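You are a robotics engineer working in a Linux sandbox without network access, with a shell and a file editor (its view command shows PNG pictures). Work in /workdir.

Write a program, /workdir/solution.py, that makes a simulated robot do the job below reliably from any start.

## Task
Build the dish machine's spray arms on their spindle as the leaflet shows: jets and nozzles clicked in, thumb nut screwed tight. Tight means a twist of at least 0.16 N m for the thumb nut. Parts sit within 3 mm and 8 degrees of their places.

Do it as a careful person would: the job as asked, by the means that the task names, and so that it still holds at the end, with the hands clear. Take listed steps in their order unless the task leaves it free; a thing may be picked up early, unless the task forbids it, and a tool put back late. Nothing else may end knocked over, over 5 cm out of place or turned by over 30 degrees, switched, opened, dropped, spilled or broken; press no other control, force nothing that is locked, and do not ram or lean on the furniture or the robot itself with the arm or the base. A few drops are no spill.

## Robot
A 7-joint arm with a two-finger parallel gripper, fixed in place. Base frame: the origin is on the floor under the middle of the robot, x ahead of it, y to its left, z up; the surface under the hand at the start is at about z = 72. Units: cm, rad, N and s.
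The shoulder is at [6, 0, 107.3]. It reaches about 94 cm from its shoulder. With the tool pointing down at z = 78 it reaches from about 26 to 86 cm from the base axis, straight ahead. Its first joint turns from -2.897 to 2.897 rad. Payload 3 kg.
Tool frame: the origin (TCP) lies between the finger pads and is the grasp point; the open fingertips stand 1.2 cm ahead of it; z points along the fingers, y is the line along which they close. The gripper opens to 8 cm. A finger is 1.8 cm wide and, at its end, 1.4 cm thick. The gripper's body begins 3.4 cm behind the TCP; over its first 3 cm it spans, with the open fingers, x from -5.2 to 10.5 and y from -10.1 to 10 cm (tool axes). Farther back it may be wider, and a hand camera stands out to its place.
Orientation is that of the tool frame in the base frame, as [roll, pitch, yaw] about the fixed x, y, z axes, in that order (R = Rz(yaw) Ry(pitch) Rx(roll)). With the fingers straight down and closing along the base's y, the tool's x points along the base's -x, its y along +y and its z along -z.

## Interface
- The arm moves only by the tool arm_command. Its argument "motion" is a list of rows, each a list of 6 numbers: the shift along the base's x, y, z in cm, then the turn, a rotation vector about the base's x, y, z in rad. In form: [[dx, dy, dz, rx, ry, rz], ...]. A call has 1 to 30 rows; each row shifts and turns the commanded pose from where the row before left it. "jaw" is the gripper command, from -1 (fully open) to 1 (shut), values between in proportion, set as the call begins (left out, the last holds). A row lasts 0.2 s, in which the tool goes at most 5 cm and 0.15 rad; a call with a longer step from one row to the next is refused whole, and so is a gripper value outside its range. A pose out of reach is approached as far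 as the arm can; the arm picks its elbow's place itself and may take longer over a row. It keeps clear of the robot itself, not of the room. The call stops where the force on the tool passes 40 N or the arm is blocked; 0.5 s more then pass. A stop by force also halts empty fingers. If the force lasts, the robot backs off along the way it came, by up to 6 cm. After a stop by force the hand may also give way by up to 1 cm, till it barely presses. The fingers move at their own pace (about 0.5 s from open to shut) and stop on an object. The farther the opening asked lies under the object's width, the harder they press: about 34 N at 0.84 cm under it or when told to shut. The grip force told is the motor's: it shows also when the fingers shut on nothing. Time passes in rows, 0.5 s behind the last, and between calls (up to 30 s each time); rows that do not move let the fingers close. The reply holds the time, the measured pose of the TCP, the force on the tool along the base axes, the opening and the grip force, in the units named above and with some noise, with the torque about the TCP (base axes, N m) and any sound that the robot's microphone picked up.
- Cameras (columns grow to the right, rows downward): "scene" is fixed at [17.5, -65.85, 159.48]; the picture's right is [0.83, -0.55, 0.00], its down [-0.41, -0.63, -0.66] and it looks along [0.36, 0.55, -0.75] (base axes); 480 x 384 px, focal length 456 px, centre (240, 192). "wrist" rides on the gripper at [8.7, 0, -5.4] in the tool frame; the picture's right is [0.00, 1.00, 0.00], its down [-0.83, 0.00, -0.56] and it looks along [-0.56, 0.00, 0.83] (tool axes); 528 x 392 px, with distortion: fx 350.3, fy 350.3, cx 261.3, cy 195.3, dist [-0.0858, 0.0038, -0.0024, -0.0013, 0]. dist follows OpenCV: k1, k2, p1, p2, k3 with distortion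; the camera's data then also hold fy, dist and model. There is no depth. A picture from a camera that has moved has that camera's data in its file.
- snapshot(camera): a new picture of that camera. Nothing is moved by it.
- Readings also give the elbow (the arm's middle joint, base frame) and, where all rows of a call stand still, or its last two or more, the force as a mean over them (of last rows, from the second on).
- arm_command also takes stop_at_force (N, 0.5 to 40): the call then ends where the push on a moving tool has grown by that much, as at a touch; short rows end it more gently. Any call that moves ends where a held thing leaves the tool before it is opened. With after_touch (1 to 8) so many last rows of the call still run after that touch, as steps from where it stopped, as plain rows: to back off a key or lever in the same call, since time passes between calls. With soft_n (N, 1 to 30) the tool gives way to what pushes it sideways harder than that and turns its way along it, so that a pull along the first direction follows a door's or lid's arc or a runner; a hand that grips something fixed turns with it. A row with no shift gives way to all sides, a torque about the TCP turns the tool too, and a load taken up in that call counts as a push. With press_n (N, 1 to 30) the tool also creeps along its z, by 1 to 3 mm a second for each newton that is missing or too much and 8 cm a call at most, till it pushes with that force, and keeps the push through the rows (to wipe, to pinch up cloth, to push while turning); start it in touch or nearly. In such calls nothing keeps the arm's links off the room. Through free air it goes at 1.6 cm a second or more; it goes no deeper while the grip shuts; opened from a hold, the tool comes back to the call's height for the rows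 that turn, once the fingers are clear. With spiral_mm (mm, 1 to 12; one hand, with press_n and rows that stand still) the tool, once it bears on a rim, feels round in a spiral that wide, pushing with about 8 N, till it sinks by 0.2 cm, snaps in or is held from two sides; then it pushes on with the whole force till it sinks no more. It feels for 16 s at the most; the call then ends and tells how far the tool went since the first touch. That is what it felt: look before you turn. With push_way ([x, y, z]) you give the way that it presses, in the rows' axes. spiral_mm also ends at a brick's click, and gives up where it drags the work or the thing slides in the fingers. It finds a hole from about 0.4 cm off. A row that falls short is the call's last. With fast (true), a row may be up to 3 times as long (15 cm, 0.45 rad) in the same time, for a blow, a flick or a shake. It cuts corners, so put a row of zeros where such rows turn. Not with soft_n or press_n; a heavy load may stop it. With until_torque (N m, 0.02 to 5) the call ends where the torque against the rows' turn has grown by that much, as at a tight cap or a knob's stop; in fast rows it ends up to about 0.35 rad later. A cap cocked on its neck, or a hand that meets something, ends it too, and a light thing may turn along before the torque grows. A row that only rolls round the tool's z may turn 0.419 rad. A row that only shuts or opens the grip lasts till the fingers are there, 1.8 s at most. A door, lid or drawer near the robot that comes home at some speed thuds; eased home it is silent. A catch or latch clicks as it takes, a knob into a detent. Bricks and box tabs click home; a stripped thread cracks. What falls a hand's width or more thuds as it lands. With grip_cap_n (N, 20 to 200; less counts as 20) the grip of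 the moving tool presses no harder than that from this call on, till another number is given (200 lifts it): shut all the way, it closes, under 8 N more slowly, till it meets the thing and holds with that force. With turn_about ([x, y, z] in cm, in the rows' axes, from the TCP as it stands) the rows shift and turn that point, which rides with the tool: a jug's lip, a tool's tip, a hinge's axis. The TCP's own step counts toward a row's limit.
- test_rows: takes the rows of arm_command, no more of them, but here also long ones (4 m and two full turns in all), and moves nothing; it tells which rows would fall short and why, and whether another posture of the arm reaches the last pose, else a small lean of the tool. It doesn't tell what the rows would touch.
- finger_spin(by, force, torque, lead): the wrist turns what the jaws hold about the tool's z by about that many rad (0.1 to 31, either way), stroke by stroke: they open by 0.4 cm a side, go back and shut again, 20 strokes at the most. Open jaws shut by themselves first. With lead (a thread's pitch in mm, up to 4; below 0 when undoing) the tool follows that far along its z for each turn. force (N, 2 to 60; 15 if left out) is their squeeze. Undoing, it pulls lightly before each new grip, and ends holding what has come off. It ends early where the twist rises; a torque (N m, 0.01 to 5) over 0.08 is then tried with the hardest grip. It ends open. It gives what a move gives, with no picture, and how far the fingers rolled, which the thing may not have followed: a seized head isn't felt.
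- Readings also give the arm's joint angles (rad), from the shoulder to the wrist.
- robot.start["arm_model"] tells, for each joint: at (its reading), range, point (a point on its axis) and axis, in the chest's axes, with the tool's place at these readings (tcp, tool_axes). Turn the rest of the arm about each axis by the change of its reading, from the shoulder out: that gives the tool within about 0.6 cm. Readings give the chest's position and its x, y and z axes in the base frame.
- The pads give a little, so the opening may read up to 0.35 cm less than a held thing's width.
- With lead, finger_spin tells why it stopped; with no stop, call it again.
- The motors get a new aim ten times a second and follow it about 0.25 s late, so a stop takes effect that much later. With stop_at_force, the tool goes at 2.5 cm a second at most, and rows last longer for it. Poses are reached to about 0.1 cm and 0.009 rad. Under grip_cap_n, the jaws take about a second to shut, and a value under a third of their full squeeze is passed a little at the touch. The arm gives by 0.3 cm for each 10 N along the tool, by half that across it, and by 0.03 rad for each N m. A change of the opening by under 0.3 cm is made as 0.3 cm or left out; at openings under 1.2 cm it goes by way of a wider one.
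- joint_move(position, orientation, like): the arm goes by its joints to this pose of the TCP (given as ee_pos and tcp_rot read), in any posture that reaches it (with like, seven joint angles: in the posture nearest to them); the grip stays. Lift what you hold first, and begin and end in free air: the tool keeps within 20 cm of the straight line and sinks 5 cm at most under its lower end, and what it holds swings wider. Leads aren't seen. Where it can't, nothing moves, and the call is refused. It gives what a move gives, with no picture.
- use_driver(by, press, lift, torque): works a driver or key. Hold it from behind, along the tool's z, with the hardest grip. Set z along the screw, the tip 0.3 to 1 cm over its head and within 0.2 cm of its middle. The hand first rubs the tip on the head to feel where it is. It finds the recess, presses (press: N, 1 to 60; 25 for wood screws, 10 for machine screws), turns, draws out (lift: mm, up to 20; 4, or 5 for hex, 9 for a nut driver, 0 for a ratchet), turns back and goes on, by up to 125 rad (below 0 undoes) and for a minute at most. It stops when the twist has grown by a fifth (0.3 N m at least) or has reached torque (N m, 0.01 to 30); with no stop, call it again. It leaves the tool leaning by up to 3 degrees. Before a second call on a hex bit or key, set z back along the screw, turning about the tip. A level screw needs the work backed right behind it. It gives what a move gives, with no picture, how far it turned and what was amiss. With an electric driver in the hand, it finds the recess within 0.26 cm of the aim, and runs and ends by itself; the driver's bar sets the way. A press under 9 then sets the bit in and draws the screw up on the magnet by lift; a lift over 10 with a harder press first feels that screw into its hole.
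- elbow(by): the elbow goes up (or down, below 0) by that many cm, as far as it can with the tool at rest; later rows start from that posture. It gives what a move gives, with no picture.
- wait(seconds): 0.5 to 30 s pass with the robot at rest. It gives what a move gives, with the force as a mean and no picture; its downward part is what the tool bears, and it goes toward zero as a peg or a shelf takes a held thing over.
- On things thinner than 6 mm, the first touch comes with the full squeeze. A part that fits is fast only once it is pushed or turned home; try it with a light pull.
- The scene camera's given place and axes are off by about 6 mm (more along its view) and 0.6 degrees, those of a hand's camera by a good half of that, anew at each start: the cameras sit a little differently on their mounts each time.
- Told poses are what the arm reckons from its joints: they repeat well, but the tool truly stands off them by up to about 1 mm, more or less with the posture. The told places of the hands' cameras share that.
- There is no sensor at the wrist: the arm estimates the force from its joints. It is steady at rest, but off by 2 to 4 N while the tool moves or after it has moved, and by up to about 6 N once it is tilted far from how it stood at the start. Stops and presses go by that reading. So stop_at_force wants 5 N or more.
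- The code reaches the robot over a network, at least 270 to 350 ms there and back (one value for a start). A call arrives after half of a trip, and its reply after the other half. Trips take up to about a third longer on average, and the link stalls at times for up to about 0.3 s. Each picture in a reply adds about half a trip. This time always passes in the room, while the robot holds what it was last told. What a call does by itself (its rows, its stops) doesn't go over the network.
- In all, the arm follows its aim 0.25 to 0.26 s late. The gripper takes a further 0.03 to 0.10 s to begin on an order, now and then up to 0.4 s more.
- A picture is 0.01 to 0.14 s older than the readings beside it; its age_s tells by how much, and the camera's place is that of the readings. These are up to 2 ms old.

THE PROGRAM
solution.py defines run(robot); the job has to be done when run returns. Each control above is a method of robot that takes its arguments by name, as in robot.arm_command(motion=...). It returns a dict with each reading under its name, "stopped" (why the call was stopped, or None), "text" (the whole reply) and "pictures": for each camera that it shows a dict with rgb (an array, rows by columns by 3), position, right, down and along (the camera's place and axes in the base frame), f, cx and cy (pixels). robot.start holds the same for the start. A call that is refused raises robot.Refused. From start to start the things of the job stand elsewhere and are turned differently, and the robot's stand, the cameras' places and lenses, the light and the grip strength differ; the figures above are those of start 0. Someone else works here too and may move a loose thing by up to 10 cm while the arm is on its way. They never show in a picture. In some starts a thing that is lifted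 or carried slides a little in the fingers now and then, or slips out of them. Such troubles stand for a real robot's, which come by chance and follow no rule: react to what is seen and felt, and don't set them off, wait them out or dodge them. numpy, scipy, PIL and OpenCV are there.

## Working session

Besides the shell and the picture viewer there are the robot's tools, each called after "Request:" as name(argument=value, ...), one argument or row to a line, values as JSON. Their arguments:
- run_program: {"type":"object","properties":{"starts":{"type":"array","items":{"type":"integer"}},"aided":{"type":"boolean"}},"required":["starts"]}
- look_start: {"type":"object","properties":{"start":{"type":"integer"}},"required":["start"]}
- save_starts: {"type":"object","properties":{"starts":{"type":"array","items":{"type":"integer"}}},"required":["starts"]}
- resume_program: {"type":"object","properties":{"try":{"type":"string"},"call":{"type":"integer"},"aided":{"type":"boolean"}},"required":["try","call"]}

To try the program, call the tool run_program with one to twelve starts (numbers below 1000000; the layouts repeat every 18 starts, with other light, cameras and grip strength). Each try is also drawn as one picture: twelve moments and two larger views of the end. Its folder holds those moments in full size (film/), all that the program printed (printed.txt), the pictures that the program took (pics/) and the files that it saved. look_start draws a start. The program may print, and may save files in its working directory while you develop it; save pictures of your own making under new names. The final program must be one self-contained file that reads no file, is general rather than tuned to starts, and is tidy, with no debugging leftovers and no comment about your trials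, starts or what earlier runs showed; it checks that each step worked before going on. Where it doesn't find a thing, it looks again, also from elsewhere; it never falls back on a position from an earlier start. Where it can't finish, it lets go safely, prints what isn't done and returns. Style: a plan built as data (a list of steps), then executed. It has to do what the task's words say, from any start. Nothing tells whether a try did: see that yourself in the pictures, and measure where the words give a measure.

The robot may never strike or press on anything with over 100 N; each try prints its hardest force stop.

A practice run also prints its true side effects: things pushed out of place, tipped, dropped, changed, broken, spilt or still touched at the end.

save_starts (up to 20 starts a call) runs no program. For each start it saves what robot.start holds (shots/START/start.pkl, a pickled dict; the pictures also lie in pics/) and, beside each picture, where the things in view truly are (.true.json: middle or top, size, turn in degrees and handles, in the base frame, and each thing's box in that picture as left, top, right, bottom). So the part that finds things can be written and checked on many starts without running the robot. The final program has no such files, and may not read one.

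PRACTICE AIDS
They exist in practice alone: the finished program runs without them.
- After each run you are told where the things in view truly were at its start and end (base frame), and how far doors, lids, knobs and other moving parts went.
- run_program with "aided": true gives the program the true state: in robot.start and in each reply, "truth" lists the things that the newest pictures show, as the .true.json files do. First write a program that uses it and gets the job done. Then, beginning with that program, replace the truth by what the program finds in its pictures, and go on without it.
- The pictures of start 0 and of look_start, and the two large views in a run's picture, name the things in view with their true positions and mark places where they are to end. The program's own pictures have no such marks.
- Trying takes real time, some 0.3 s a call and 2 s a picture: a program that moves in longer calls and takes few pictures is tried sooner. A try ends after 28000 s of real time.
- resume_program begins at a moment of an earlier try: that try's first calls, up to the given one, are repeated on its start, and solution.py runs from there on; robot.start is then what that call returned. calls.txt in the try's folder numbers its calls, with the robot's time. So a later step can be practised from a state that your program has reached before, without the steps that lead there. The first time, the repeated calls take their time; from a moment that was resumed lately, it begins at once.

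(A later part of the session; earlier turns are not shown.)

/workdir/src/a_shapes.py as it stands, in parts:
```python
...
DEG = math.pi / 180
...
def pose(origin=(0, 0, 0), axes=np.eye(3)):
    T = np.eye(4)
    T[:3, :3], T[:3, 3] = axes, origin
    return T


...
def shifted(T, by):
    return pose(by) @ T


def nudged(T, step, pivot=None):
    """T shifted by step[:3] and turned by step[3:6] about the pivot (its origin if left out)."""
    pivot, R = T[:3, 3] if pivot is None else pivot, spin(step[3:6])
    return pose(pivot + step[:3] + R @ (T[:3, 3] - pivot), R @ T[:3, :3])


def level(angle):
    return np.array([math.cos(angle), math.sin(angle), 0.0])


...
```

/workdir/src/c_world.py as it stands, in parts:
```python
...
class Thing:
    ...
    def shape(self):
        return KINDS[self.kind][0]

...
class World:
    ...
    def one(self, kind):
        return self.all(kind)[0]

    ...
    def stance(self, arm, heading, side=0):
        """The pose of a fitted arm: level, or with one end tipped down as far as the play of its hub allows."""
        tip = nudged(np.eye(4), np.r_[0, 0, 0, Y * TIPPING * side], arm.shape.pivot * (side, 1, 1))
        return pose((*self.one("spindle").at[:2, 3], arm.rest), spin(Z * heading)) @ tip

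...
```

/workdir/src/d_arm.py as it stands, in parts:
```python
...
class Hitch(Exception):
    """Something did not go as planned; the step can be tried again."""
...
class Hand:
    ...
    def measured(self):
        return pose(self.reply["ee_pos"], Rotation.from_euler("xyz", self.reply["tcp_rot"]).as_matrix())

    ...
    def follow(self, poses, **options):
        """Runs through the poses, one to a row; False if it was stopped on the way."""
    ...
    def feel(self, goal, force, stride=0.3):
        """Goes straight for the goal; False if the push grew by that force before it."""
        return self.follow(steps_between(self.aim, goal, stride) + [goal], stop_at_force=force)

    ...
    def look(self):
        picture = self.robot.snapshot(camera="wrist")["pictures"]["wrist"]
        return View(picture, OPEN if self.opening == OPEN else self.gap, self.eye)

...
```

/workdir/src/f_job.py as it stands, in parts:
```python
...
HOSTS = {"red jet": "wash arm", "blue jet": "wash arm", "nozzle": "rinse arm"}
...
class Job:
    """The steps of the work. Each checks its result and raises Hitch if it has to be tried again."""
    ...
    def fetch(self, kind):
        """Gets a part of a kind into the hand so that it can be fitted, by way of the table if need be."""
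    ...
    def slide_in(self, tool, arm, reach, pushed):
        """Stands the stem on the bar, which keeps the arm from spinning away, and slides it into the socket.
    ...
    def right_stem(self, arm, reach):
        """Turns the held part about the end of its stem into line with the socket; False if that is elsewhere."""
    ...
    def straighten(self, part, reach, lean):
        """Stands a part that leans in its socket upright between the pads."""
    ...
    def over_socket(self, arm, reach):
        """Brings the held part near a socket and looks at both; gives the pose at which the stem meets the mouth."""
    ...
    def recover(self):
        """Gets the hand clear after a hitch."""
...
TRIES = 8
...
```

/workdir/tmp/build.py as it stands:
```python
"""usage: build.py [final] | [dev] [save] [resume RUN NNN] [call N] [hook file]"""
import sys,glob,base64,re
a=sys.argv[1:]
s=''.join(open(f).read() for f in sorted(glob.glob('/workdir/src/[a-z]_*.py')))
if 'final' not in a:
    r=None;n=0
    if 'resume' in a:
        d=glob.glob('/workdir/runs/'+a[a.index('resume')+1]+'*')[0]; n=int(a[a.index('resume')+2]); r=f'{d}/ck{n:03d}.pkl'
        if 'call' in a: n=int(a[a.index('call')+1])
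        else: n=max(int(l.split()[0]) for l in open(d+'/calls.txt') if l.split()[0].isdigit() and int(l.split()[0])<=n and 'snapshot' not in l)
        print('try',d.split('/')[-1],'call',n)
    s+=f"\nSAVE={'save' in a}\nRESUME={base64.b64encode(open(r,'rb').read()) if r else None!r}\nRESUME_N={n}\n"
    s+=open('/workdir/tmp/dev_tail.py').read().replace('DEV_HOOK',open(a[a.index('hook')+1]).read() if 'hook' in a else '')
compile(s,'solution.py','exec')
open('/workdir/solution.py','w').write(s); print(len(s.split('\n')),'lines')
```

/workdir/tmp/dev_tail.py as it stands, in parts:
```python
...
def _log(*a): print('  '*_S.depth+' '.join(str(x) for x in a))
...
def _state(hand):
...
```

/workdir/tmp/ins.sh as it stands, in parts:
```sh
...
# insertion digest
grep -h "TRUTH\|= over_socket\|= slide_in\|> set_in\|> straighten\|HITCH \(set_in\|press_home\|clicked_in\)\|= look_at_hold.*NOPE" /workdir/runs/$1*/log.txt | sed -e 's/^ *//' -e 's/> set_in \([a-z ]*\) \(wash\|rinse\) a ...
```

```bash
cd /workdir
cat > tmp/hk9.py <<'EOF'
PLAN=PLAN[:13]; TRIES=1
def test(self,kind,reach):
    hand, world = self.hand, self.world
    arm = world.one(HOSTS[kind])
    def st():
        hand.look(); return _state(hand)
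    for order,pre in (('RABCS',.25),('CSRAB',.25),('BACSR',.25),('SCBRA',.12),('CRCRC',.12),('ABABR',.12),('CCCCC',.35),('RRRRR',.35)):
          try:
            part=self.fetch(kind).part; self.misses=0
            tool=self.over_socket(arm,reach)
            pushed=world.stance(arm,arm.heading,np.sign(reach))
            out=pushed[:3,0]*np.sign(reach); side=np.cross(Z,out)
            depth=self.slide_in(tool,arm,reach,pushed)
            if not .1<depth<.8: raise Hitch('miss')
            endh=self.held.hold@pose(part.shape.low*Z)
            z0=(hand.measured@endh)[2,3]+depth
            self.right_stem(arm,reach)
            def D():
                hand.feel(shifted(hand.aim,-Z*.9),7,.1); return z0-(hand.measured@endh)[2,3]
            s=f'{depth:.2f} r{D():.2f}'
            for m in order:
                if 'snap' in hand.heard: break
                b=shifted(hand.aim,-pre*Z); end=(hand.measured@endh)[:3,3]
                ph=np.arange(25)*math.pi/6; sn=np.sin(ph); env=np.minimum(1,np.minimum(np.arange(25),np.arange(25)[::-1])/3)
                st6={'R':[np.r_[out*.1*a,0,0,0] for a in sn],'A':[np.r_[0,0,0,side*5*DEG*a] for a in sn],'B':[np.r_[0,0,0,out*5*DEG*a] for a in sn],
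                     'C':[np.r_[0,0,0,level(p)*4*DEG*e] for p,e in zip(ph,env)],'S':[np.r_[0,0,0,pushed[:3,2]*10*DEG*a] for a in sn]}[m]
                hand.follow([nudged(b,x,end-pre*Z) for x in st6]+[b])
                s+=f' {m}{D():.2f}'
            _log('TEST',pre,s,'|',st(),'SNAP' if 'snap' in hand.heard else '')
            if 'snap' in hand.heard: return
            hand.aim=hand.measured
            if not hand.feel(shifted(hand.aim,Z*(tool[2,3]+1-hand.aim[2,3])),7,0.1): _log('TEST stuck',st())
          except Hitch as h:
            _log('TEST hitch',h); self.recover()
Job.plug=test; test.__name__='plug'
EOF
python tmp/build.py save resume 017_start26 273 hook tmp/hk9.py; grep -h "set_in press 20 t. a4 y1[35]" -B3 runs/032_start18[78]/log.txt | grep "arm_co" | sed 's/^ *//' | cut -c1-220
```

```text
try 017_start26 call 272
2378 lines
#157 arm_co {'motion': 12, 'stop_at_force': np.int64(20)} t=374.6 p=[49.27, -53.17, 79.35] F=[0.2, 2.0, 2.5] gap=1.96  stopped in row 12 
#192 arm_co {'motion': 11, 'stop_at_force': np.int64(20)} t=442.4 p=[30.68, -46.37, 78.77] F=[2.9, -2.2, 17.1] gap=1.96   ['heard: snap']
#230 arm_co {'motion': 11, 'stop_at_force': np.int64(20)} t=515.2 p=[54.76, -55.4, 78.88] F=[-2.6, 2.2, 12.7] gap=1.96   
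#298 arm_co {'motion': 11, 'stop_at_force': np.int64(20)} t=657.4 p=[36.9, -48.01, 79.32] F=[3.6, -0.7, 18.6] gap=1.96   
#150 arm_co {'motion': 11, 'stop_at_force': np.int64(20)} t=355.0 p=[70.77, -6.12, 79.34] F=[-3.3, 3.0, 16.4] gap=1.98   
#192 arm_co {'motion': 11, 'stop_at_force': np.int64(20)} t=431.4 p=[57.6, 8.66, 78.79] F=[-0.7, -0.7, 18.8] gap=1.98   ['heard: snap']
#229 arm_co {'motion': 11, 'stop_at_force': np.int64(20)} t=507.7 p=[74.93, -10.77, 78.98] F=[-2.6, 5.7, 15.4] gap=1.98   
#267 arm_co {'motion': 11, 'stop_at_force': np.int64(20)} t=577.0 p=[61.52, 3.42, 79.37] F=[-0.5, -0.6, 0.2] gap=1.98  stopped in row 11 ['heard: snap']
```

Request:
resume_program(
  try="017_start26",
  call=272,
  aided=true,
)

```text
start 26: the program ran to its end; ended at 1212 s after 248 calls; force stops 0; side effects: wa nozzle1 is still touched; picture: runs/033_start26/film.png
truly, at the start (base frame, cm): arm bearing middle [49.8, 19.1, 72.5], turned 116.0 degrees; wash arm middle [62.7, 5.8, 73.2], turned -170.0 degrees; arm spacer middle [71.7, 15.9, 73.1], turned -65.0 degrees; rinse arm middle [44.5, -27.8, 73.0], turned 64.0 degrees; thrust washer middle [65.3, -31.0, 74.8], turned -90.0 degrees; red jet middle [51.4, 36.7, 73.0], turned 42.0 degrees; blue jet middle [64.4, 38.8, 73.0], turned 125.0 degrees; blue jet middle [76.4, 20.6, 73.0], turned 175.0 degrees; red jet middle [54.1, -2.5, 73.0], turned 149.0 degrees; rinse nozzle middle [54.8, -7.7, 72.7], turned -125.0 degrees; rinse nozzle middle [70.7, -14.3, 72.7], turned 0.0 degrees; rinse nozzle middle [78.0, -21.4, 72.7], turned -86.0 degrees; rinse nozzle middle [72.7, -33.6, 72.7], turned 71.0 degrees; thumb nut middle [68.4, -39.9, 72.8], turned -30.0 degrees
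truly, at the end (base frame, cm): arm bearing middle [66.5, -1.0, 76.0], turned 67.0 degrees; wash arm middle [66.4, -1.0, 77.7], turned 134.0 degrees; arm spacer middle [66.5, -1.0, 80.0], turned -74.0 degrees; rinse arm middle [66.5, -1.0, 82.1], turned -136.0 degrees; thrust washer middle [65.3, -31.0, 74.8], turned -90.0 degrees; red jet middle [75.1, -10.1, 78.6], turned -127.0 degrees; blue jet middle [62.0, 3.7, 78.6], turned -137.0 degrees; blue jet middle [70.9, -5.7, 78.6], turned -129.0 degrees; red jet middle [57.8, 8.0, 78.6], turned 148.0 degrees; rinse nozzle middle [39.4, 24.4, 72.8], turned -24.0 degrees; rinse nozzle middle [74.4, 6.8, 84.9], turned 86.0 degrees; rinse nozzle middle [38.5, -50.2, 72.8], turned -150.0 degrees; rinse nozzle middle [62.5, -4.9, 82.9], turned 130.0 degrees; thumb nut middle [68.4, -39.9, 72.8], turned -30.0 degrees; spray arm leaflet middle [91.4, -9.9, 85.3], turned -87.0 degrees; jet rack middle [62.5, 25.0, 73.2], turned -90.0 degrees
The spray arms are built.
```

```bash
cd /workdir && grep -h "TEST" runs/033_start26/log.txt | sed 's/^ *//; s/TEST //' | cut -c1-200
```

```text
0.25 0.27 r0.30 R0.44 A0.47 B0.53 C0.68 S0.68 | t6 a5 y-135 r11.03 tan0.00 in0.43 
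0.25 0.32 r0.31 C0.50 S0.68 R0.78 A0.78 B0.78 | t8 a5 y-136 r11.10 tan-0.02 in0.32 
hitch the arm did not get through: stopped in row 5: the held thing left the tool; the commanded pose is now the measured one
0.12 0.30 r0.32 S0.33 C0.49 B0.53 R0.60 A0.74 | t14 a5 y-135 r11.17 tan0.14 in0.42 
hitch the nozzle has slid in the fingers
0.12 0.30 r0.27 A0.37 B0.36 A0.49 B0.47 R0.48 | t6 a5 y-135 r11.03 tan0.00 in0.33 
0.35 0.30 r0.29 C0.93 C0.88 C0.86 C0.87 C0.88 | t20 a5 y-137 r11.24 tan0.18 in0.31 
0.35 0.12 r0.26 R0.29 R0.30 R0.33 R0.31 R0.32 | t15 a5 y-137 r11.17 tan0.25 in0.22 
```

```bash
cd /workdir; L=runs/032_start187/log.txt; n=$(grep -n "step 14" $L | head -1 | cut -d: -f1); sed -n "$n,\$p" $L | grep -v "^ *#" | grep -v "recognise\|plan_grip\|TRUTH\|=====\|> recover\|> plug" | sed -e 's/^ *//' -e 's/wash arm s=.*; rinse arm/R/' -e 's/([0-9.]*s)//' | cut -c1-150 | head -48; grep -h "= over_tip" runs/032_start18[78]/log.txt | tail -12 | sed -n '6p;12p'
```

```text
> set_in nozzle rinse arm@[ 42.81 -51.22  82.06] tilt=0 s=0.53 yaw=70.3 | err=[ 0.01  0.08 -0.04] ttilt=0 tyaw=-110.0 -5.5
> _read
= follow_arms R s=0.64 yaw=70.4 | err=[ 0.02  0.07 -0.05] ttilt=0 tyaw=-110.0 
= _read [] 
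> take nozzle@[ 46.64 -69.67  72.74] tilt=90 s=0.77 | err=[ 0.14  0.13 -0.06] ttilt=90 tyaw=-119.0
> study nozzle@[ 46.64 -69.67  72.74] tilt=90 s=0.77 | err=[ 0.14  0.13 -0.06] ttilt=90 tyaw=-119.0
> uncover nozzle@[ 46.62 -69.69  72.78] tilt=89 s=0.78 | err=[ 0.12  0.11 -0.02] ttilt=90 tyaw=-119.0
> set_arms (-0.41102154873680463, np.float64(0.20269010253806008)) 0.10471975511965978
= follow_arms R s=0.51 yaw=70.4 | err=[ 0.02  0.13 -0.01] ttilt=0 tyaw=-110.0 
> turn rinse arm@[ 42.82 -51.17  82.09] tilt=0 s=0.51 yaw=70.4 | err=[ 0.02  0.13 -0.01] ttilt=0 tyaw=-110.0 -1.0264607485744084
= follow_arms R s=0.54 yaw=12.5 | err=[-0.    0.08 -0.03] ttilt=0 tyaw=-168.0 
= follow_arms R s=0.54 yaw=12.5 | err=[-0.    0.08 -0.03] ttilt=0 tyaw=-168.0 
= follow_arms R s=0.54 yaw=12.5 | err=[-0.    0.08 -0.03] ttilt=0 tyaw=-168.0 
= look_at_hold o=[ 0.58 -0.    0.88] pitch=110.4 y=0.00 nozzle@[ 46.59 -69.69  77.68] tilt=90 s=0.57 | err=[ 0.09  0.11 -0.02] ttilt=90 tyaw=-119.0 
> lay
= spot [ 11.   -57.    73.79] head=90 pitch=20 
= look_at_hold o=[ 0.59 -0.    0.87] pitch=110.4 y=0.00 nozzle@[ 11.06 -56.8   76.75] tilt=90 s=0.67 | err=[ 0.06  0.   -0.05] ttilt=90 tyaw=0.0 
> take nozzle@[ 11.02 -56.81  72.71] tilt=90 s=0.67 | err=[ 0.02 -0.01 -4.09] ttilt=90 tyaw=0.0
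= follow_arms R s=0.08 yaw=12.5 | err=[-0.    0.08 -0.03] ttilt=0 tyaw=-168.0 
= follow_arms R s=0.08 yaw=12.5 | err=[-0.    0.08 -0.03] ttilt=0 tyaw=-168.0 
= look_at_hold o=[-1.02 -0.    0.67] pitch=-85.3 y=-0.00 nozzle@[ 11.43 -56.73  77.71] tilt=90 s=0.67 | err=[0.13 0.07 0.01] ttilt=90 tyaw=0.0 
> over_socket rinse arm@[ 42.8  -51.12  82.07] tilt=0 s=0.08 yaw=12.5 | err=[-0.    0.08 -0.03] ttilt=0 tyaw=-168.0 -5.5
> lay
= spot [ 11.   -57.    73.38] head=-90 pitch=4 
= look_at_hold o=[-1.01 -0.    0.65] pitch=-85.7 y=-0.00 nozzle@[ 11.09 -57.63  76.71] tilt=90 s=0.68 | err=[0.09 0.07 0.01] ttilt=90 tyaw=0.0 
!! HITCH over_socket the socket for the nozzle is out of reach
!! HITCH set_in the socket for the nozzle is out of reach
!! HITCH plug the socket for the nozzle is out of reach
fourth nozzle in the rinse arm: the socket for the nozzle is out of reach
> set_in nozzle rinse arm@[ 42.8  -51.12  82.07] tilt=0 s=0.08 yaw=12.5 | err=[-0.    0.08 -0.03] ttilt=0 tyaw=-168.0 -5.5
> take nozzle@[ 11.   -57.64  72.71] tilt=90 s=0.68 | err=[ 0.    0.06 -3.99] ttilt=90 tyaw=0.0
= follow_arms R s=0.08 yaw=12.5 | err=[-0.    0.08 -0.03] ttilt=0 tyaw=-168.0 
= follow_arms R s=0.08 yaw=12.5 | err=[-0.    0.08 -0.03] ttilt=0 tyaw=-168.0 
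= look_at_hold o=[-1.03 -0.    0.8 ] pitch=-85.5 y=-0.00 nozzle@[ 11.34 -57.58  77.69] tilt=90 s=0.69 | err=[ 0.04  0.12 -0.01] ttilt=90 tyaw=0.0 
> over_socket rinse arm@[ 42.8  -51.12  82.07] tilt=0 s=0.08 yaw=12.5 | err=[-0.    0.08 -0.03] ttilt=0 tyaw=-168.0 -5.5
> lay
= spot [ 11.   -57.    73.49] head=-90 pitch=4 
= look_at_hold o=[-1.03 -0.    0.78] pitch=-86.2 y=-0.00 nozzle@[ 10.97 -57.7   76.78] tilt=90 s=0.66 | err=[ 0.07  0.1  -0.02] ttilt=89 tyaw=2.0 
!! HITCH over_socket the socket for the nozzle is out of reach
!! HITCH set_in the socket for the nozzle is out of reach
!! HITCH plug the socket for the nozzle is out of reach
fourth nozzle in the rinse arm: the socket for the nozzle is out of reach
> set_in nozzle rinse arm@[ 42.8  -51.12  82.07] tilt=0 s=0.08 yaw=12.5 | err=[-0.    0.08 -0.03] ttilt=0 tyaw=-168.0 -5.5
> take nozzle@[ 10.94 -57.68  72.71] tilt=90 s=0.66 | err=[ 0.04  0.12 -4.09] ttilt=89 tyaw=2.0
= follow_arms R s=0.08 yaw=12.5 | err=[-0.    0.08 -0.03] ttilt=0 tyaw=-168.0 
= follow_arms R s=0.08 yaw=12.5 | err=[-0.    0.08 -0.03] ttilt=0 tyaw=-168.0 
= look_at_hold o=[-1.02 -0.    0.77] pitch=-85.4 y=-0.00 nozzle@[ 10.68 -57.7   77.76] tilt=91 s=0.69 | err=[ 0.08  0.1  -0.04] ttilt=90 tyaw=0.0 
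> over_socket rinse arm@[ 42.8  -51.12  82.07] tilt=0 s=0.08 yaw=12.5 | err=[-0.    0.08 -0.03] ttilt=0 tyaw=-168.0 -5.5
    = over_tip [ 42.85 -51.17  86.11] head=-135 pitch=1 ERR [ 0.04 -0.01  0.5 ] (0.4s)
    = over_tip [66.5  -0.92 86.12] head=-53 pitch=1 ERR [ 0.03 -0.04  0.54] (0.4s)
```

```bash
cd /workdir && ls src tmp | head -80 && wc -l src/* && cat src/f_job.py
```

```text
src:
a_shapes.py
b_vision.py
c_world.py
d_arm.py
e_plan.py
f_job.py

tmp:
a.png
a1.py
b.png
build.py
c1.py
c2.py
c3.py
c4.py
c5.py
cal0.pkl
cams.pkl
crop.py
cs.py
cs2.py
d1.py
d2.py
d3.py
d4.py
dev_tail.py
dv.py
e1.py
e2.py
ed.py
fit0.pkl
h1.py
hg.py
hk1.py
hk2.py
hk3.py
hk4.py
hk5.py
hk6.py
hk7.py
hk8.py
hk9.py
ins.sh
k1.py
k2.py
k3.py
kin.py
lf.py
lg.sh
lib0.py
lib1.py
m1.py
m2.py
m3.py
mc.py
oc.py
p1.py
p2.py
pics.py
px.py
raw.py
sheet.py
show.py
src_v1
t1.py
t2.py
t3.py
t4.py
t5.py
tab.py
tr.py
undef.py
v0.py
w0.pkl
w1.pkl
w10.pkl
w11.pkl
w12.pkl
   265 src/a_shapes.py
   337 src/b_vision.py
   316 src/c_world.py
   308 src/d_arm.py
   351 src/e_plan.py
   621 src/f_job.py
  2198 total


# --------------------------------------------------------------------- job

# Places of the hand for looking over the table: (distance, bearing from the middle of the work).
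SWEEPS = [[(48, -27), (48, 0), (48, 27), (68, 24), (68, 0), (68, -24)],
          [(66, -48), (44, -54), (36, -18), (36, 18), (44, 54), (66, 48), (76, 14), (76, -14)]]
HOSTS = {"red jet": "wash arm", "blue jet": "wash arm", "nozzle": "rinse arm"}
# The kinds of part that are fetched while one arm, or both, stand on the spindle.
LATER = {"red jet": 1, "blue jet": 1, "spacer": 1, "rinse arm": 1, "nozzle": 2, "washer": 2, "nut": 2}
FEELERS = [0 * X] + [0.14 * level(k * 60 * DEG) for k in (0, 3, 1, 4, 2, 5)]
DITHER = (0, 0, 0.12, -0.12)
# Where a stem that slides along an arm stops on its way over a socket, as distances outward from its middle.
SLIDE = (0.2, 0.12, 0.05, -0.02, -0.09, -0.16, -0.25, 0.1, -0.1, 0)
PRELOAD, ENTERED = 0.2, 0.15
LEAD_MM, TIGHT_NM = 1.25, 0.24


class Job:
    """The steps of the work. Each checks its result and raises Hitch if it has to be tried again."""

    def __init__(self, robot):
        self.hand, self.world = Hand(robot), World()
        self.planner = Planner(self.hand, self.world)
        scene = robot.start["pictures"]["scene"]
        eye, along = np.array(scene["position"]), np.array(scene["along"])
        self.ahead = bearing(eye + along * (TABLE - eye[2]) / along[2])
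        self.held = self.standing = None
        self.top = TABLE + BOSS
        self.heading = 0.0
        self.ghosts = []
        self.searches = self.misses = 0

    @property
    def axis(self):
        return self.world.one("spindle").at[:3, 3]

    def on_spindle(self, height, heading=0.0):
        return pose((*self.axis[:2], height), spin(Z * heading))

    def to_come(self, kind):
        """The arms that are not on the spindle yet but will be when a part of this kind is fetched."""
        return self.ghosts[len(self.world.arms()):LATER.get(kind, 0)]

    def move(self, goal):
        if self.held:
            self.hand.travel(goal, self.planner.obstacles(self.held.part), (self.held.part.shape, self.held.hold))
        else:
            self.hand.travel(goal, self.planner.obstacles() if self.world.all("leaflet") else None)

    # Looking

    def views_from(self, tools):
        """Pictures from those of the poses that the hand can get to."""
        views = []
        for tool in tools:
            with contextlib.suppress(Hitch):
                self.move(tool)
                self.hand.open(OPEN)
                views.append(self.hand.look())
        return views

    def views_of(self, points, distance):
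        self.free_hand()
        views = []
        for point in points:
            tool = self.planner.viewpoint(point, distance, views)
            views += self.views_from([] if tool is None else [tool])
        return views

    def sweep(self, places):
        """Pictures from high over the table; each search has them from a little elsewhere."""
        self.free_hand()
        aside = 9 * math.sin(2.4 * self.searches)
        headings = [self.ahead + (degrees + aside) * DEG for _, degrees in places]
        return self.views_from([pose(reach * level(heading) + Z * (TABLE + 32), hand_axes(heading, -15 * DEG))
                                for (reach, _), heading in zip(places, headings)])

    def survey(self):
        """Finds the camera's true place on the hand, the table and all things on it."""
        world, eye = self.world, self.hand.eye
        if not len(world.bare):
            views = self.sweep(SWEEPS[0])
            if not views:
                raise Hitch("the hand does not get over the table")
            calibrate(eye, views)
            for view in views:
                view.layers.clear()
            world.map_table(views)
            world.read(views, small=False)
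            true_up(eye, views, [thing for thing in world.things if thing.kind != "leaflet"])
            world.read(views)
        self.search()

    def search(self):
        """Looks for what is missing: where it was last seen, round there, then all over the table."""
        world, last = self.world, self.world.last_seen
        rounds = [] if last is None else [[last, last], [last + 15 * level(k * math.pi / 2) for k in range(4)]]
        for points in rounds:
            if world.missing():
                self._read(self.views_of(points, 33))
        for places in SWEEPS:
            if world.missing():
                self.searches += 1
                self._read(self.sweep(places))
        if world.missing():
            raise Hitch("not found: " + ", ".join(world.missing()))

    def _read(self, views):
        if views:
            self.world.map_table(views)
            if self.world.arms():
                self.world.follow_arms(views)
            self.world.read(views)

    def study(self, part):
        """Looks at a loose part closely from several sides."""
        self.recognise(part, self.views_of([part.middle] * 3, 20 if part.small else 28))
        part.studied = True

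    def recognise(self, part, views):
        if not self.world.recognise(part, views):
            self.world.lose(part, part.middle)
            raise Hitch(f"the {part.kind} is not where it was")

    def measure_spindle(self):
        """Finds the spindle's axis exactly, and from its bolts the heading that the wash arm is to have."""
        spindle = self.world.one("spindle")
        views = self.views_of([self.axis + 5 * Z] * 2, 24)
        views = [view.without([thing for thing in self.world.things if thing.small]) for view in views]
        spindle.at = fit(views, SPINDLE, spindle.at, [0.5, 0.5, 0.02, 1e-3, 1e-3, 1e-3], FINE)
        if edge_score(views, SPINDLE, spindle.at) < 0.4:
            raise Hitch("the spindle does not show clearly")
        upright = bearing(self.world.one("leaflet").at[:3, 1])
        self.heading = max(upright + np.arange(-44, 45) * DEG,
                           key=lambda heading: edge_score(views, BOLTS, self.on_spindle(TABLE, heading)))
        spindle.at = self.on_spindle(TABLE, self.heading)

    # Taking and laying down

    def plan_grip(self, part, to_fit, near=None):
        grip = to_fit and self.planner.grip(part, True, near=near)
        return grip or self.planner.grip(part, False, near=near)

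    def uncover(self, part):
        """Moves another part away, or turns the arms, so that the fingers can get at a part."""
        world, planner = self.world, self.planner
        for other in sorted(world.things, key=lambda other: norm(other.middle - part.middle))[1:7]:
            if (other.shape.band and not other.fitted and planner.grip(part, False, without=[other])
                    and planner.grip(other, False)):
                self.take(other, to_fit=False)
                return self.lay()
        arms, across = world.arms(), bearing(part.middle - self.axis) + math.pi / 2
        settings = itertools.product(*[[arm.heading, *(across + np.array([0, 25, -25, 50, -50]) * DEG)]
                                       for arm in arms])
        for headings in settings:
            with world.supposing([(arm, self.on_spindle(arm.rest, heading)) for arm, heading in zip(arms, headings)]):
                grip = planner.grip(part, False)
            if grip:
                return self.set_arms(headings, 6 * DEG)

    def take(self, part, to_fit=True):
        """Picks a part up: so that it can be fitted if that is asked and possible, else just to move it."""
        hand = self.hand
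        grip = self.plan_grip(part, to_fit)
        if not part.studied and (grip is None or grip.cost > 4 or part.shape is NUT):
            self.study(part)
            grip = self.plan_grip(part, to_fit)
        if grip is None:
            part.studied = False
            self.uncover(part)
            grip = self.plan_grip(part, to_fit)
        views = []
        for lift in (10, 3.5, 3.5, 3.5):
            if grip is None:
                raise Hitch(f"there is no way to grip the {part.kind}")
            hand.open(min(grip.opening, hand.opening))
            self.move(shifted(grip.tool, Z * lift))
            hand.open(grip.opening)
            views.append(hand.look())
            self.world.follow_arms(views[-1:])
            self.recognise(part, views)
            before, grip = grip.tool, self.plan_grip(part, to_fit, grip.tool)
            if grip and lift < 5 and norm(turn_between(before, grip.tool)) < 0.3:
                break
        else:
            raise Hitch(f"no grip on the {part.kind} holds good on a closer look")
        self.close_on(grip)
        hand.rise(5, 1.0)
        self.look_at_hold()

    def close_on(self, grip):
        hand, part = self.hand, grip.part
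        hand.open(grip.opening)
        hand.line(shifted(grip.tool, Z * 3))
        hand.aim = hand.measured
        if not hand.feel(grip.tool, 8) and hand.measured[2, 3] > grip.tool[2, 3] + 0.25:
            part.studied = False
            raise Hitch(f"the fingers met something on their way to the {part.kind}")
        hand.open(0)
        if not 0.6 * min(grip.width, part.shape.width) < hand.gap < grip.width + 0.4:
            hand.open(grip.opening)
            part.studied = False
            raise Hitch(f"the fingers did not close on the {part.kind} as they should")
        grip.hold = shifted(grip.hold, apply(inv(hand.measured), grip.tool[:3, 3]) * (1, 0, 1))
        self.held, self.misses = grip, 0

    def check_hold(self):
        if self.hand.gap < 0.2:
            part, self.held = self.held.part, None
            self.world.lose(part, self.hand.measured[:3, 3])
            raise Hitch(f"the {part.kind} has slipped out of the fingers")

    def look_at_hold(self):
        """Measures how the part lies in the fingers now; gives the picture and the part as it shows there."""
        view = self.hand.look()
        self.check_hold()
        held = self.held
        held.part.score, held.hold = fit_held(view, held.part.shape, held.hold)
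        return view, Thing(held.part.kind, view.tool @ held.hold)

    def holds_well(self):
        """Whether the held part lies in the fingers so that it can be fitted."""
        shape, hold = self.held.part.shape, self.held.hold
        return (abs(hold[1, 2]) < 0.1 and abs(self.hand.gap - shape.width) < 0.45 and self.misses < 4
                and fitting_cost(shape, hold, lenient=0.2)[0] < np.inf)

    def let_go(self, play=1.2):
        self.hand.open(max(self.held.width, self.hand.gap) + play)
        self.held = None

    def lay(self):
        """Lays the held part on a bare place of the table, from where it is easy to fit."""
        hand, held = self.hand, self.held
        part, extra = held.part, self.to_come(held.part.kind)
        tool = self.planner.spot(held, extra)
        tool = self.planner.spot(held, extra, choosy=False) if tool is None else tool
        if tool is None:
            raise Hitch(f"there is no place to lay the {part.kind}")
        self.move(shifted(tool, Z * 4))
        self.look_at_hold()
        tool = pose((*tool[:2, 3], 0), spin(Z * bearing(np.cross(tool[:3, 1], Z)))) @ laying(part.shape, held.hold)[1]
        hand.line(shifted(tool, Z * 2))
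        hand.feel(tool, 6, 0.2)
        self.check_hold()
        part.at, part.studied = at_rest(part.shape, hand.measured @ held.hold), False
        self.let_go()
        hand.rise(6)

    def free_hand(self):
        if self.held:
            self.lay()

    def fetch(self, kind):
        """Gets a part of a kind into the hand so that it can be fitted, by way of the table if need be."""
        for _ in range(5):
            if self.held and self.held.part.kind == kind and self.holds_well():
                return self.held
            self.free_hand()
            if not self.world.loose(kind):
                self.search()
            self.take(min(self.world.loose(kind), key=lambda part: norm(part.middle - self.hand.aim[:3, 3])))
        raise Hitch(f"the {kind} does not come to lie so that it can be fitted")

    def make_room(self):
        """Picks the headings at which the arms are filled, and moves the parts away that they would cover."""
        world = self.world
        self.ghosts = self.ghosts or self.planner.working_arms()
        for kind in LATER:
            for _ in range(3 * KINDS[kind][2]):
                self.free_hand()
                self.search()
                covered = [part for part in world.loose(kind) if norm((part.middle - self.axis)[:2]) < 32
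                           and self.planner.grip(part, True, self.to_come(kind)) is None]
                if not covered:
                    break
                self.take(min(covered, key=lambda part: norm(part.middle - self.hand.aim[:3, 3])), to_fit=False)
        self.free_hand()

    # Turning the arms

    def set_arms(self, headings, within):
        """Turns the fitted arms, the lower one first, till they stand at these headings."""
        arms = self.world.arms()
        for _ in range(8):
            self.world.follow_arms(self.views_of([self.axis + 8 * Z], 32))
            turns = [(arm, wrap(heading - arm.heading, math.pi)) for arm, heading in zip(arms, headings)]
            turns = [(arm, turn) for arm, turn in turns if abs(turn) > within]
            if not turns:
                return
            options = [(arm, angle) for arm, turn in turns
                       for angle in (turn, turn - math.copysign(math.pi, turn), turn / 2)]
            for arm, angle in options + [(arms[-1], math.pi / 4), (arms[-1], -math.pi / 4)]:
                way = self.planner.turning(arm, angle)
                if way:
                    self.turn(arm, angle, way)
                    break
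        raise Hitch("the arms do not come to their headings")

    def turn(self, arm, angle, way):
        hand, bar = self.hand, arm.shape.bar
        hand.open(bar + 1.6)
        self.move(shifted(way[0], 5 * Z))
        if not hand.feel(way[0], 8):
            raise Hitch(f"the fingers met something on their way to the {arm.kind}")
        hand.open(bar + 0.3)
        hand.glide(way[1:] + way[-1:] * 3)
        hand.open(bar + 1.6)
        self.world.place(arm, arm.at @ pose(axes=spin(Z * angle)))
        hand.rise(8)

    def cross_arms(self):
        """Turns the arms to the headings that the leaflet shows."""
        self.set_arms([self.heading, self.heading + math.pi / 2], 3 * DEG)

    # Fitting

    def over_tip(self, spins=ROUND, heading=0.0):
        """Brings the held part just over the spindle's tip; gives the pose at which it meets the tip."""
        hand, held, spindle = self.hand, self.held, self.world.one("spindle")
        seat = self.on_spindle(TABLE + TIP - 0.5, heading)
        tool = self.planner.threading(held, seat, spins)
        tool = self.planner.threading(held, seat) if tool is None else tool
        if tool is None:
            self.lay()
            raise Hitch(f"the {held.part.kind} can't be brought over the spindle as it is held")
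        self.move(shifted(tool, Z * 2.7))
        view, shown = self.look_at_hold()
        if not self.holds_well():
            raise Hitch(f"the {held.part.kind} has slid in the fingers")
        views = [view.without([shown] + self.world.fitted())]
        at = fit(views, SPINDLE, spindle.at, [0.03, 0.03, 0.02, 1e-3, 1e-3, 1e-3], FINE[1:])
        tool = aligned(tool, held.hold, shifted(at, Z * TIP))
        hand.line(shifted(tool, Z * 1.2), 1.0)
        hand.creep(shifted(tool, Z * 0.5))
        hand.aim = hand.measured
        return tool

    def feel_in(self, tool, depth, enough):
        """Lowers the held part by depth, feeling round where it catches; False unless it sinks by enough."""
        hand = self.hand
        for aside in FEELERS:
            start = shifted(tool, aside)
            if aside.any():
                hand.creep(shifted(start, Z * min(0.3, hand.measured[2, 3] + 0.25 - tool[2, 3])))
            hand.feel(shifted(start, -depth * Z), 8, 0.2)
            self.check_hold()
            if hand.measured[2, 3] < tool[2, 3] - enough:
                return True
        return False

    def thread(self, kind):
        """Slips a ring or an arm over the spindle and lets it down onto the stack."""
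        hand, world = self.hand, self.world
        held = self.fetch(kind)
        part = held.part
        ghosts = [ghost for ghost in self.ghosts if ghost.kind == kind]
        tool = self.over_tip((0, math.pi), ghosts[0].heading) if ghosts else self.over_tip()
        obstacles = self.planner.obstacles(part)
        depth = TABLE + TIP - self.top
        depth = next((down - 0.1 for down in np.arange(1.6, depth, 0.1)
                      if obstacles.body(shifted(tool, -down * Z)) < 0.3
                      or obstacles.fingers(shifted(tool, -down * Z), held.width + 1) < 0.05), depth)
        if not self.feel_in(tool, depth, min(depth - 0.25, TIP - SHOULDER + 0.5)):
            hand.line(shifted(tool, 1.5 * Z))
            self.misses += 2
            raise Hitch(f"the {kind} caught on the spindle")
        seat = self.on_spindle(self.top, bearing((hand.measured @ held.hold)[:3, 0]))
        self.let_go()
        part.at, part.rest, part.fitted = seat, self.top, True
        hand.line(shifted(tool, 3 * Z))
        hand.open(OPEN)
        if not self.sits(part, [hand.look()]) and not self.sits(part, self.views_of([part.middle] * 2, 20)):
            world.lose(part, self.axis)
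            raise Hitch(f"the {kind} does not show in its place")
        self.top += part.shape.high[2]

    def sits(self, part, views):
        """Whether the pictures show a fitted part in its place."""
        self.world.follow_arms(views)
        above = [thing for thing in self.world.fitted() if thing.at[2, 3] > part.at[2, 3] + 0.1]
        views = [view.without(above) for view in views]
        at = fit(views, part.shape, part.at, [0.1, 0.1, 0.15, 0.03, 0.03, 0.02], FINE)
        part.score = agreement(views, part.shape, at, part.colour)
        return part.score > 0.33 and norm((at - part.at)[:3, 3]) < 0.3

    def plug(self, kind, reach):
        """Clicks a jet or a nozzle into the socket at this reach along its arm."""
        arm = self.world.one(HOSTS[kind])
        if self.standing is None:
            self.set_in(kind, arm, reach)
        part = self.standing
        if not self.clicked_in(part, reach):
            self.press_home(part, reach)
        part.at, self.standing = arm.at @ pose((reach, 0, arm.shape.seat)), None

    def set_in(self, kind, arm, reach):
        """Sets a part's stem into a socket, pushes as hard as the grip allows, and lets go."""
        hand, world = self.hand, self.world
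        if self.planner.reaches(arm, reach) == np.inf:
            self.set_arms([ghost.heading for ghost in self.ghosts], 4 * DEG)
        part = self.fetch(kind).part
        stem, socket = -part.shape.low[2], pose((reach, 0, arm.shape.seat))
        tool = self.over_socket(arm, reach)
        pushed = world.stance(arm, arm.heading, np.sign(reach))
        hand.heard = ""
        depth = self.slide_in(tool, arm, reach, pushed)
        self.check_hold()
        if "snap" not in hand.heard and not (ENTERED < depth < stem + 0.05 and self.right_stem(arm, reach)):
            hand.aim = hand.measured
            hand.line(shifted(hand.aim, Z * (tool[2, 3] + 1.0 - hand.aim[2, 3])), 0.3)
            self.misses += 1
            raise Hitch(f"the {kind} missed its socket")
        if "snap" not in hand.heard:
            hand.press(stem - depth + 0.8, 20)
            self.check_hold()
        hand.aim = hand.measured
        hand.rise(TIPPING * abs(reach), 0.15)
        self.let_go(0.8)
        part.host, part.fitted, self.standing = arm, True, part
        part.at = arm.at @ shifted(socket, Z * (0 if "snap" in hand.heard else 0.4))
        hand.line(shifted(hand.aim, Z * (tool[2, 3] + 2.2 - hand.aim[2, 3])), 0.5)
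        hand.line(hovering(tool, 2.6))

    def slide_in(self, tool, arm, reach, pushed):
        """Stands the stem on the bar, which keeps the arm from spinning away, and slides it into the socket.

        Gives how far the stem has sunk below the face of the bar.
        """
        hand, outward = self.hand, pushed[:3, 0] * np.sign(reach)
        start = landing(tool, arm, reach)
        beside = (landing(mouth(arm, reach), arm, reach) - mouth(arm, reach))[:3, 3] @ outward
        tipping = apply(pushed - arm.at, np.array([reach, 0, arm.shape.seat]))
        start = shifted(start, outward * (tipping @ level(bearing(outward))))
        hand.line(shifted(start, Z * 1.3), 1.5)
        for up in (0.9, 0.6):
            hand.creep(shifted(start, Z * up))
        hand.aim = hand.measured
        hand.feel(shifted(start, Z * (tipping[2] - 0.8)), 6, 0.1)
        if abs((hand.measured - start)[2, 3] - tipping[2]) > 0.6:
            return np.inf
        face = shifted(start, Z * (hand.measured - start)[2, 3] - beside * outward)
        hand.follow([shifted(face, beside * outward - PRELOAD * Z)] * 2)
        for offset in SLIDE:
            hand.follow(steps_between(hand.aim, shifted(face, offset * outward - PRELOAD * Z), 0.1))
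            if (hand.measured - hand.aim)[2, 3] < 0.03:
                break
        hand.feel(shifted(hand.aim, -1.2 * Z), 7, 0.1)
        return (face - hand.measured)[2, 3]

    def right_stem(self, arm, reach):
        """Turns the held part about the end of its stem into line with the socket; False if that is elsewhere."""
        hand, held = self.hand, self.held
        view, shown = self.look_at_hold()
        self.world.follow_arms([view], [shown])
        end = held.hold @ pose(held.part.shape.low * Z)
        seat = pose((hand.measured @ end)[:3, 3], mouth(arm, reach)[:3, :3])
        if norm((seat - mouth(arm, reach))[:2, 3]) > 0.9:
            return False
        hand.aim = hand.measured
        goal = aligned(hand.aim, end, seat)
        hand.follow(steps_between(hand.aim, goal, 0.1, 0.025) + [goal])
        return True

    def press_home(self, part, reach):
        """Presses a part that stands in its socket home with the tips of the shut fingers."""
        hand, tips = self.hand, part.shape.high[2] + 1.2
        for up in (4.0, 1.6):
            self.move(shifted(self.above(part, reach, tips, 0, part.host.at[:3, 1]), Z * up))
            hand.open(0)
            if self.clicked_in(part, reach):
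                return
        lean = part.at[:3, 2] - part.host.at[:3, 2]
        if norm(lean) > (7 if self.misses % 2 else 11) * DEG:
            self.straighten(part, reach, unit(lean))
        tool = self.above(part, reach, tips, 0, hand.aim[:3, 1])
        self.move(shifted(tool, Z * 1.0))
        hand.creep(shifted(tool, Z * 0.6))
        hand.feel(shifted(tool, -2.2 * Z), 6, 0.1)
        for force in (26, 33):
            if "snap" not in hand.heard:
                hand.press(2.0, force)
        hand.aim = hand.measured
        hand.line(shifted(hand.aim, Z * (tool[2, 3] + 1.6 - hand.aim[2, 3])), 0.4)
        if not self.clicked_in(part, reach):
            self.misses += 1
            raise Hitch(f"the {part.kind} did not click in")

    def straighten(self, part, reach, lean):
        """Stands a part that leans in its socket upright between the pads."""
        hand, arm, opening = self.hand, part.host, part.shape.width + 1.4
        part.at = arm.at @ pose((reach, 0, arm.shape.seat + 0.5))
        tool = self.above(part, reach, 1.3, opening, lean)
        self.move(shifted(tool, Z * 3))
        hand.open(opening)
        hand.creep(shifted(tool, Z * 2))
        hand.feel(tool, 8)
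        hand.open(part.shape.width + 0.3)
        hand.open(0)
        hand.feel(shifted(hand.aim, -Z * (TIPPING * abs(reach) + 0.4)), 9, 0.1)
        hand.aim = hand.measured
        hand.rise(TIPPING * abs(reach), 0.15)
        hand.open(opening)
        hand.line(shifted(tool, Z * 3), 0.5)
        hand.open(0)
        self.clicked_in(part, reach)

    def above(self, part, reach, height, gap, across):
        tool = self.planner.above(part, reach, height, gap, across)
        if tool is None:
            raise Hitch(f"the fingers have no room over the {part.kind}")
        return tool

    def clicked_in(self, part, reach):
        """Looks how a part stands in its socket; whether that, with what was heard, tells that it is home."""
        world, views, clicked = self.world, [self.hand.look()], "snap" in self.hand.heard
        world.follow_arms(views)
        if not world.follow_stem(part, reach, views, clicked):
            views = self.views_of([part.middle] * 2, 18)
            world.follow_arms(views)
            if not world.follow_stem(part, reach, views, clicked):
                self.standing = None
                world.lose(part, part.middle)
                raise Hitch(f"the {part.kind} has fallen out of its socket")
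        proud = (inv(part.host.at) @ part.at)[2, 3] - part.host.shape.seat
        return proud < (0.45 if clicked else 0.1)

    def over_socket(self, arm, reach):
        """Brings the held part near a socket and looks at both; gives the pose at which the stem meets the mouth."""
        hand, held, world = self.hand, self.held, self.world
        for up in (HIGHER, 0, 0, 0):
            found = self.planner.plugging(held, arm, reach)
            if found is None:
                self.lay()
                raise Hitch(f"the socket for the {held.part.kind} is out of reach")
            planned, tool = mouth(arm, reach), found[1]
            self.move(shifted(hovering(tool), Z * up))
            view, shown = self.look_at_hold()
            world.follow_arms([view], [shown])
            if not self.holds_well():
                raise Hitch(f"the {held.part.kind} has slid in the fingers")
            if up == 0 and norm((mouth(arm, reach) - planned)[:3, 3]) < 0.6:
                break
        views = [view.without([shown] + world.riders(arm))]
        guess = arm.at @ pose((reach, 0, arm.shape.seat))
        seen = fit(views, arm.shape.socket, guess, [0.1, 0.1, 0.002, 1e-3, 1e-3, 5e-3], FINE)
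        dither = DITHER[self.misses % len(DITHER)] * arm.at[:3, 1]
        target = shifted(mouth(arm, reach), (seen - guess)[:3, 3] + dither)
        return aligned(tool, held.hold @ pose(held.part.shape.low * Z), target)

    def screw(self):
        """Starts the nut on the thread and turns it tight."""
        hand, part = self.hand, self.fetch("nut").part
        tool = self.over_tip()
        if not self.feel_in(tool, 0.9, 0.15):
            hand.line(shifted(tool, 1.5 * Z))
            self.misses += 2
            raise Hitch("the nut caught on the spindle's tip")
        for _ in range(5):
            stopped = hand.turn_nut(31, TIGHT_NM, LEAD_MM)
            if stopped:
                break
        self.held = None
        part.at, part.fitted = self.on_spindle(self.top), True
        hand.rise(4)
        hand.open(OPEN)
        self.sits(part, [hand.look()])

    def recover(self):
        """Gets the hand clear after a hitch."""
        hand = self.hand
        hand.aim = hand.measured
        with contextlib.suppress(Hitch):
            if self.held:
                self.check_hold()
        with contextlib.suppress(Hitch):
            if hand.aim[2, 3] < TABLE + 25:
                hand.rise(4)


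PLAN = [
    ("find the parts", Job.survey),
    ("measure the spindle", Job.measure_spindle),
    ("clear the space round the spindle", Job.make_room),
    ("bearing on the spindle", Job.thread, "bearing"),
    ("wash arm on the spindle", Job.thread, "wash arm"),
    ("first blue jet in an inner socket", Job.plug, "blue jet", 6.5),
    ("first red jet in an outer socket", Job.plug, "red jet", -12.5),
    ("second red jet in an outer socket", Job.plug, "red jet", 12.5),
    ("second blue jet in an inner socket", Job.plug, "blue jet", -6.5),
    ("spacer on the spindle", Job.thread, "spacer"),
    ("rinse arm on the spindle", Job.thread, "rinse arm"),
    ("first nozzle in the rinse arm", Job.plug, "nozzle", 5.5),
    ("second nozzle in the rinse arm", Job.plug, "nozzle", -11.0),
    ("third nozzle in the rinse arm", Job.plug, "nozzle", 11.0),
    ("fourth nozzle in the rinse arm", Job.plug, "nozzle", -5.5),
    ("washer on the spindle", Job.thread, "washer"),
    ("arms crossed", Job.cross_arms),
    ("thumb nut screwed tight", Job.screw),
    ("arms still crossed", Job.cross_arms),
]
TRIES = 8


def run(robot):
    job = Job(robot)
    for index, (name, action, *arguments) in enumerate(PLAN):
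        for failures in range(TRIES):
            job.planner.unrest = 0.5 * max(0, failures - 1)
            try:
                action(job, *arguments)
                break
            except Hitch as hitch:
                print(f"{name}: {hitch}")
                job.recover()
        else:
            with contextlib.suppress(Hitch):
                job.free_hand()
            print("Not done: " + "; ".join(step[0] for step in PLAN[index:]))
            return
    print("The spray arms are built.")
```

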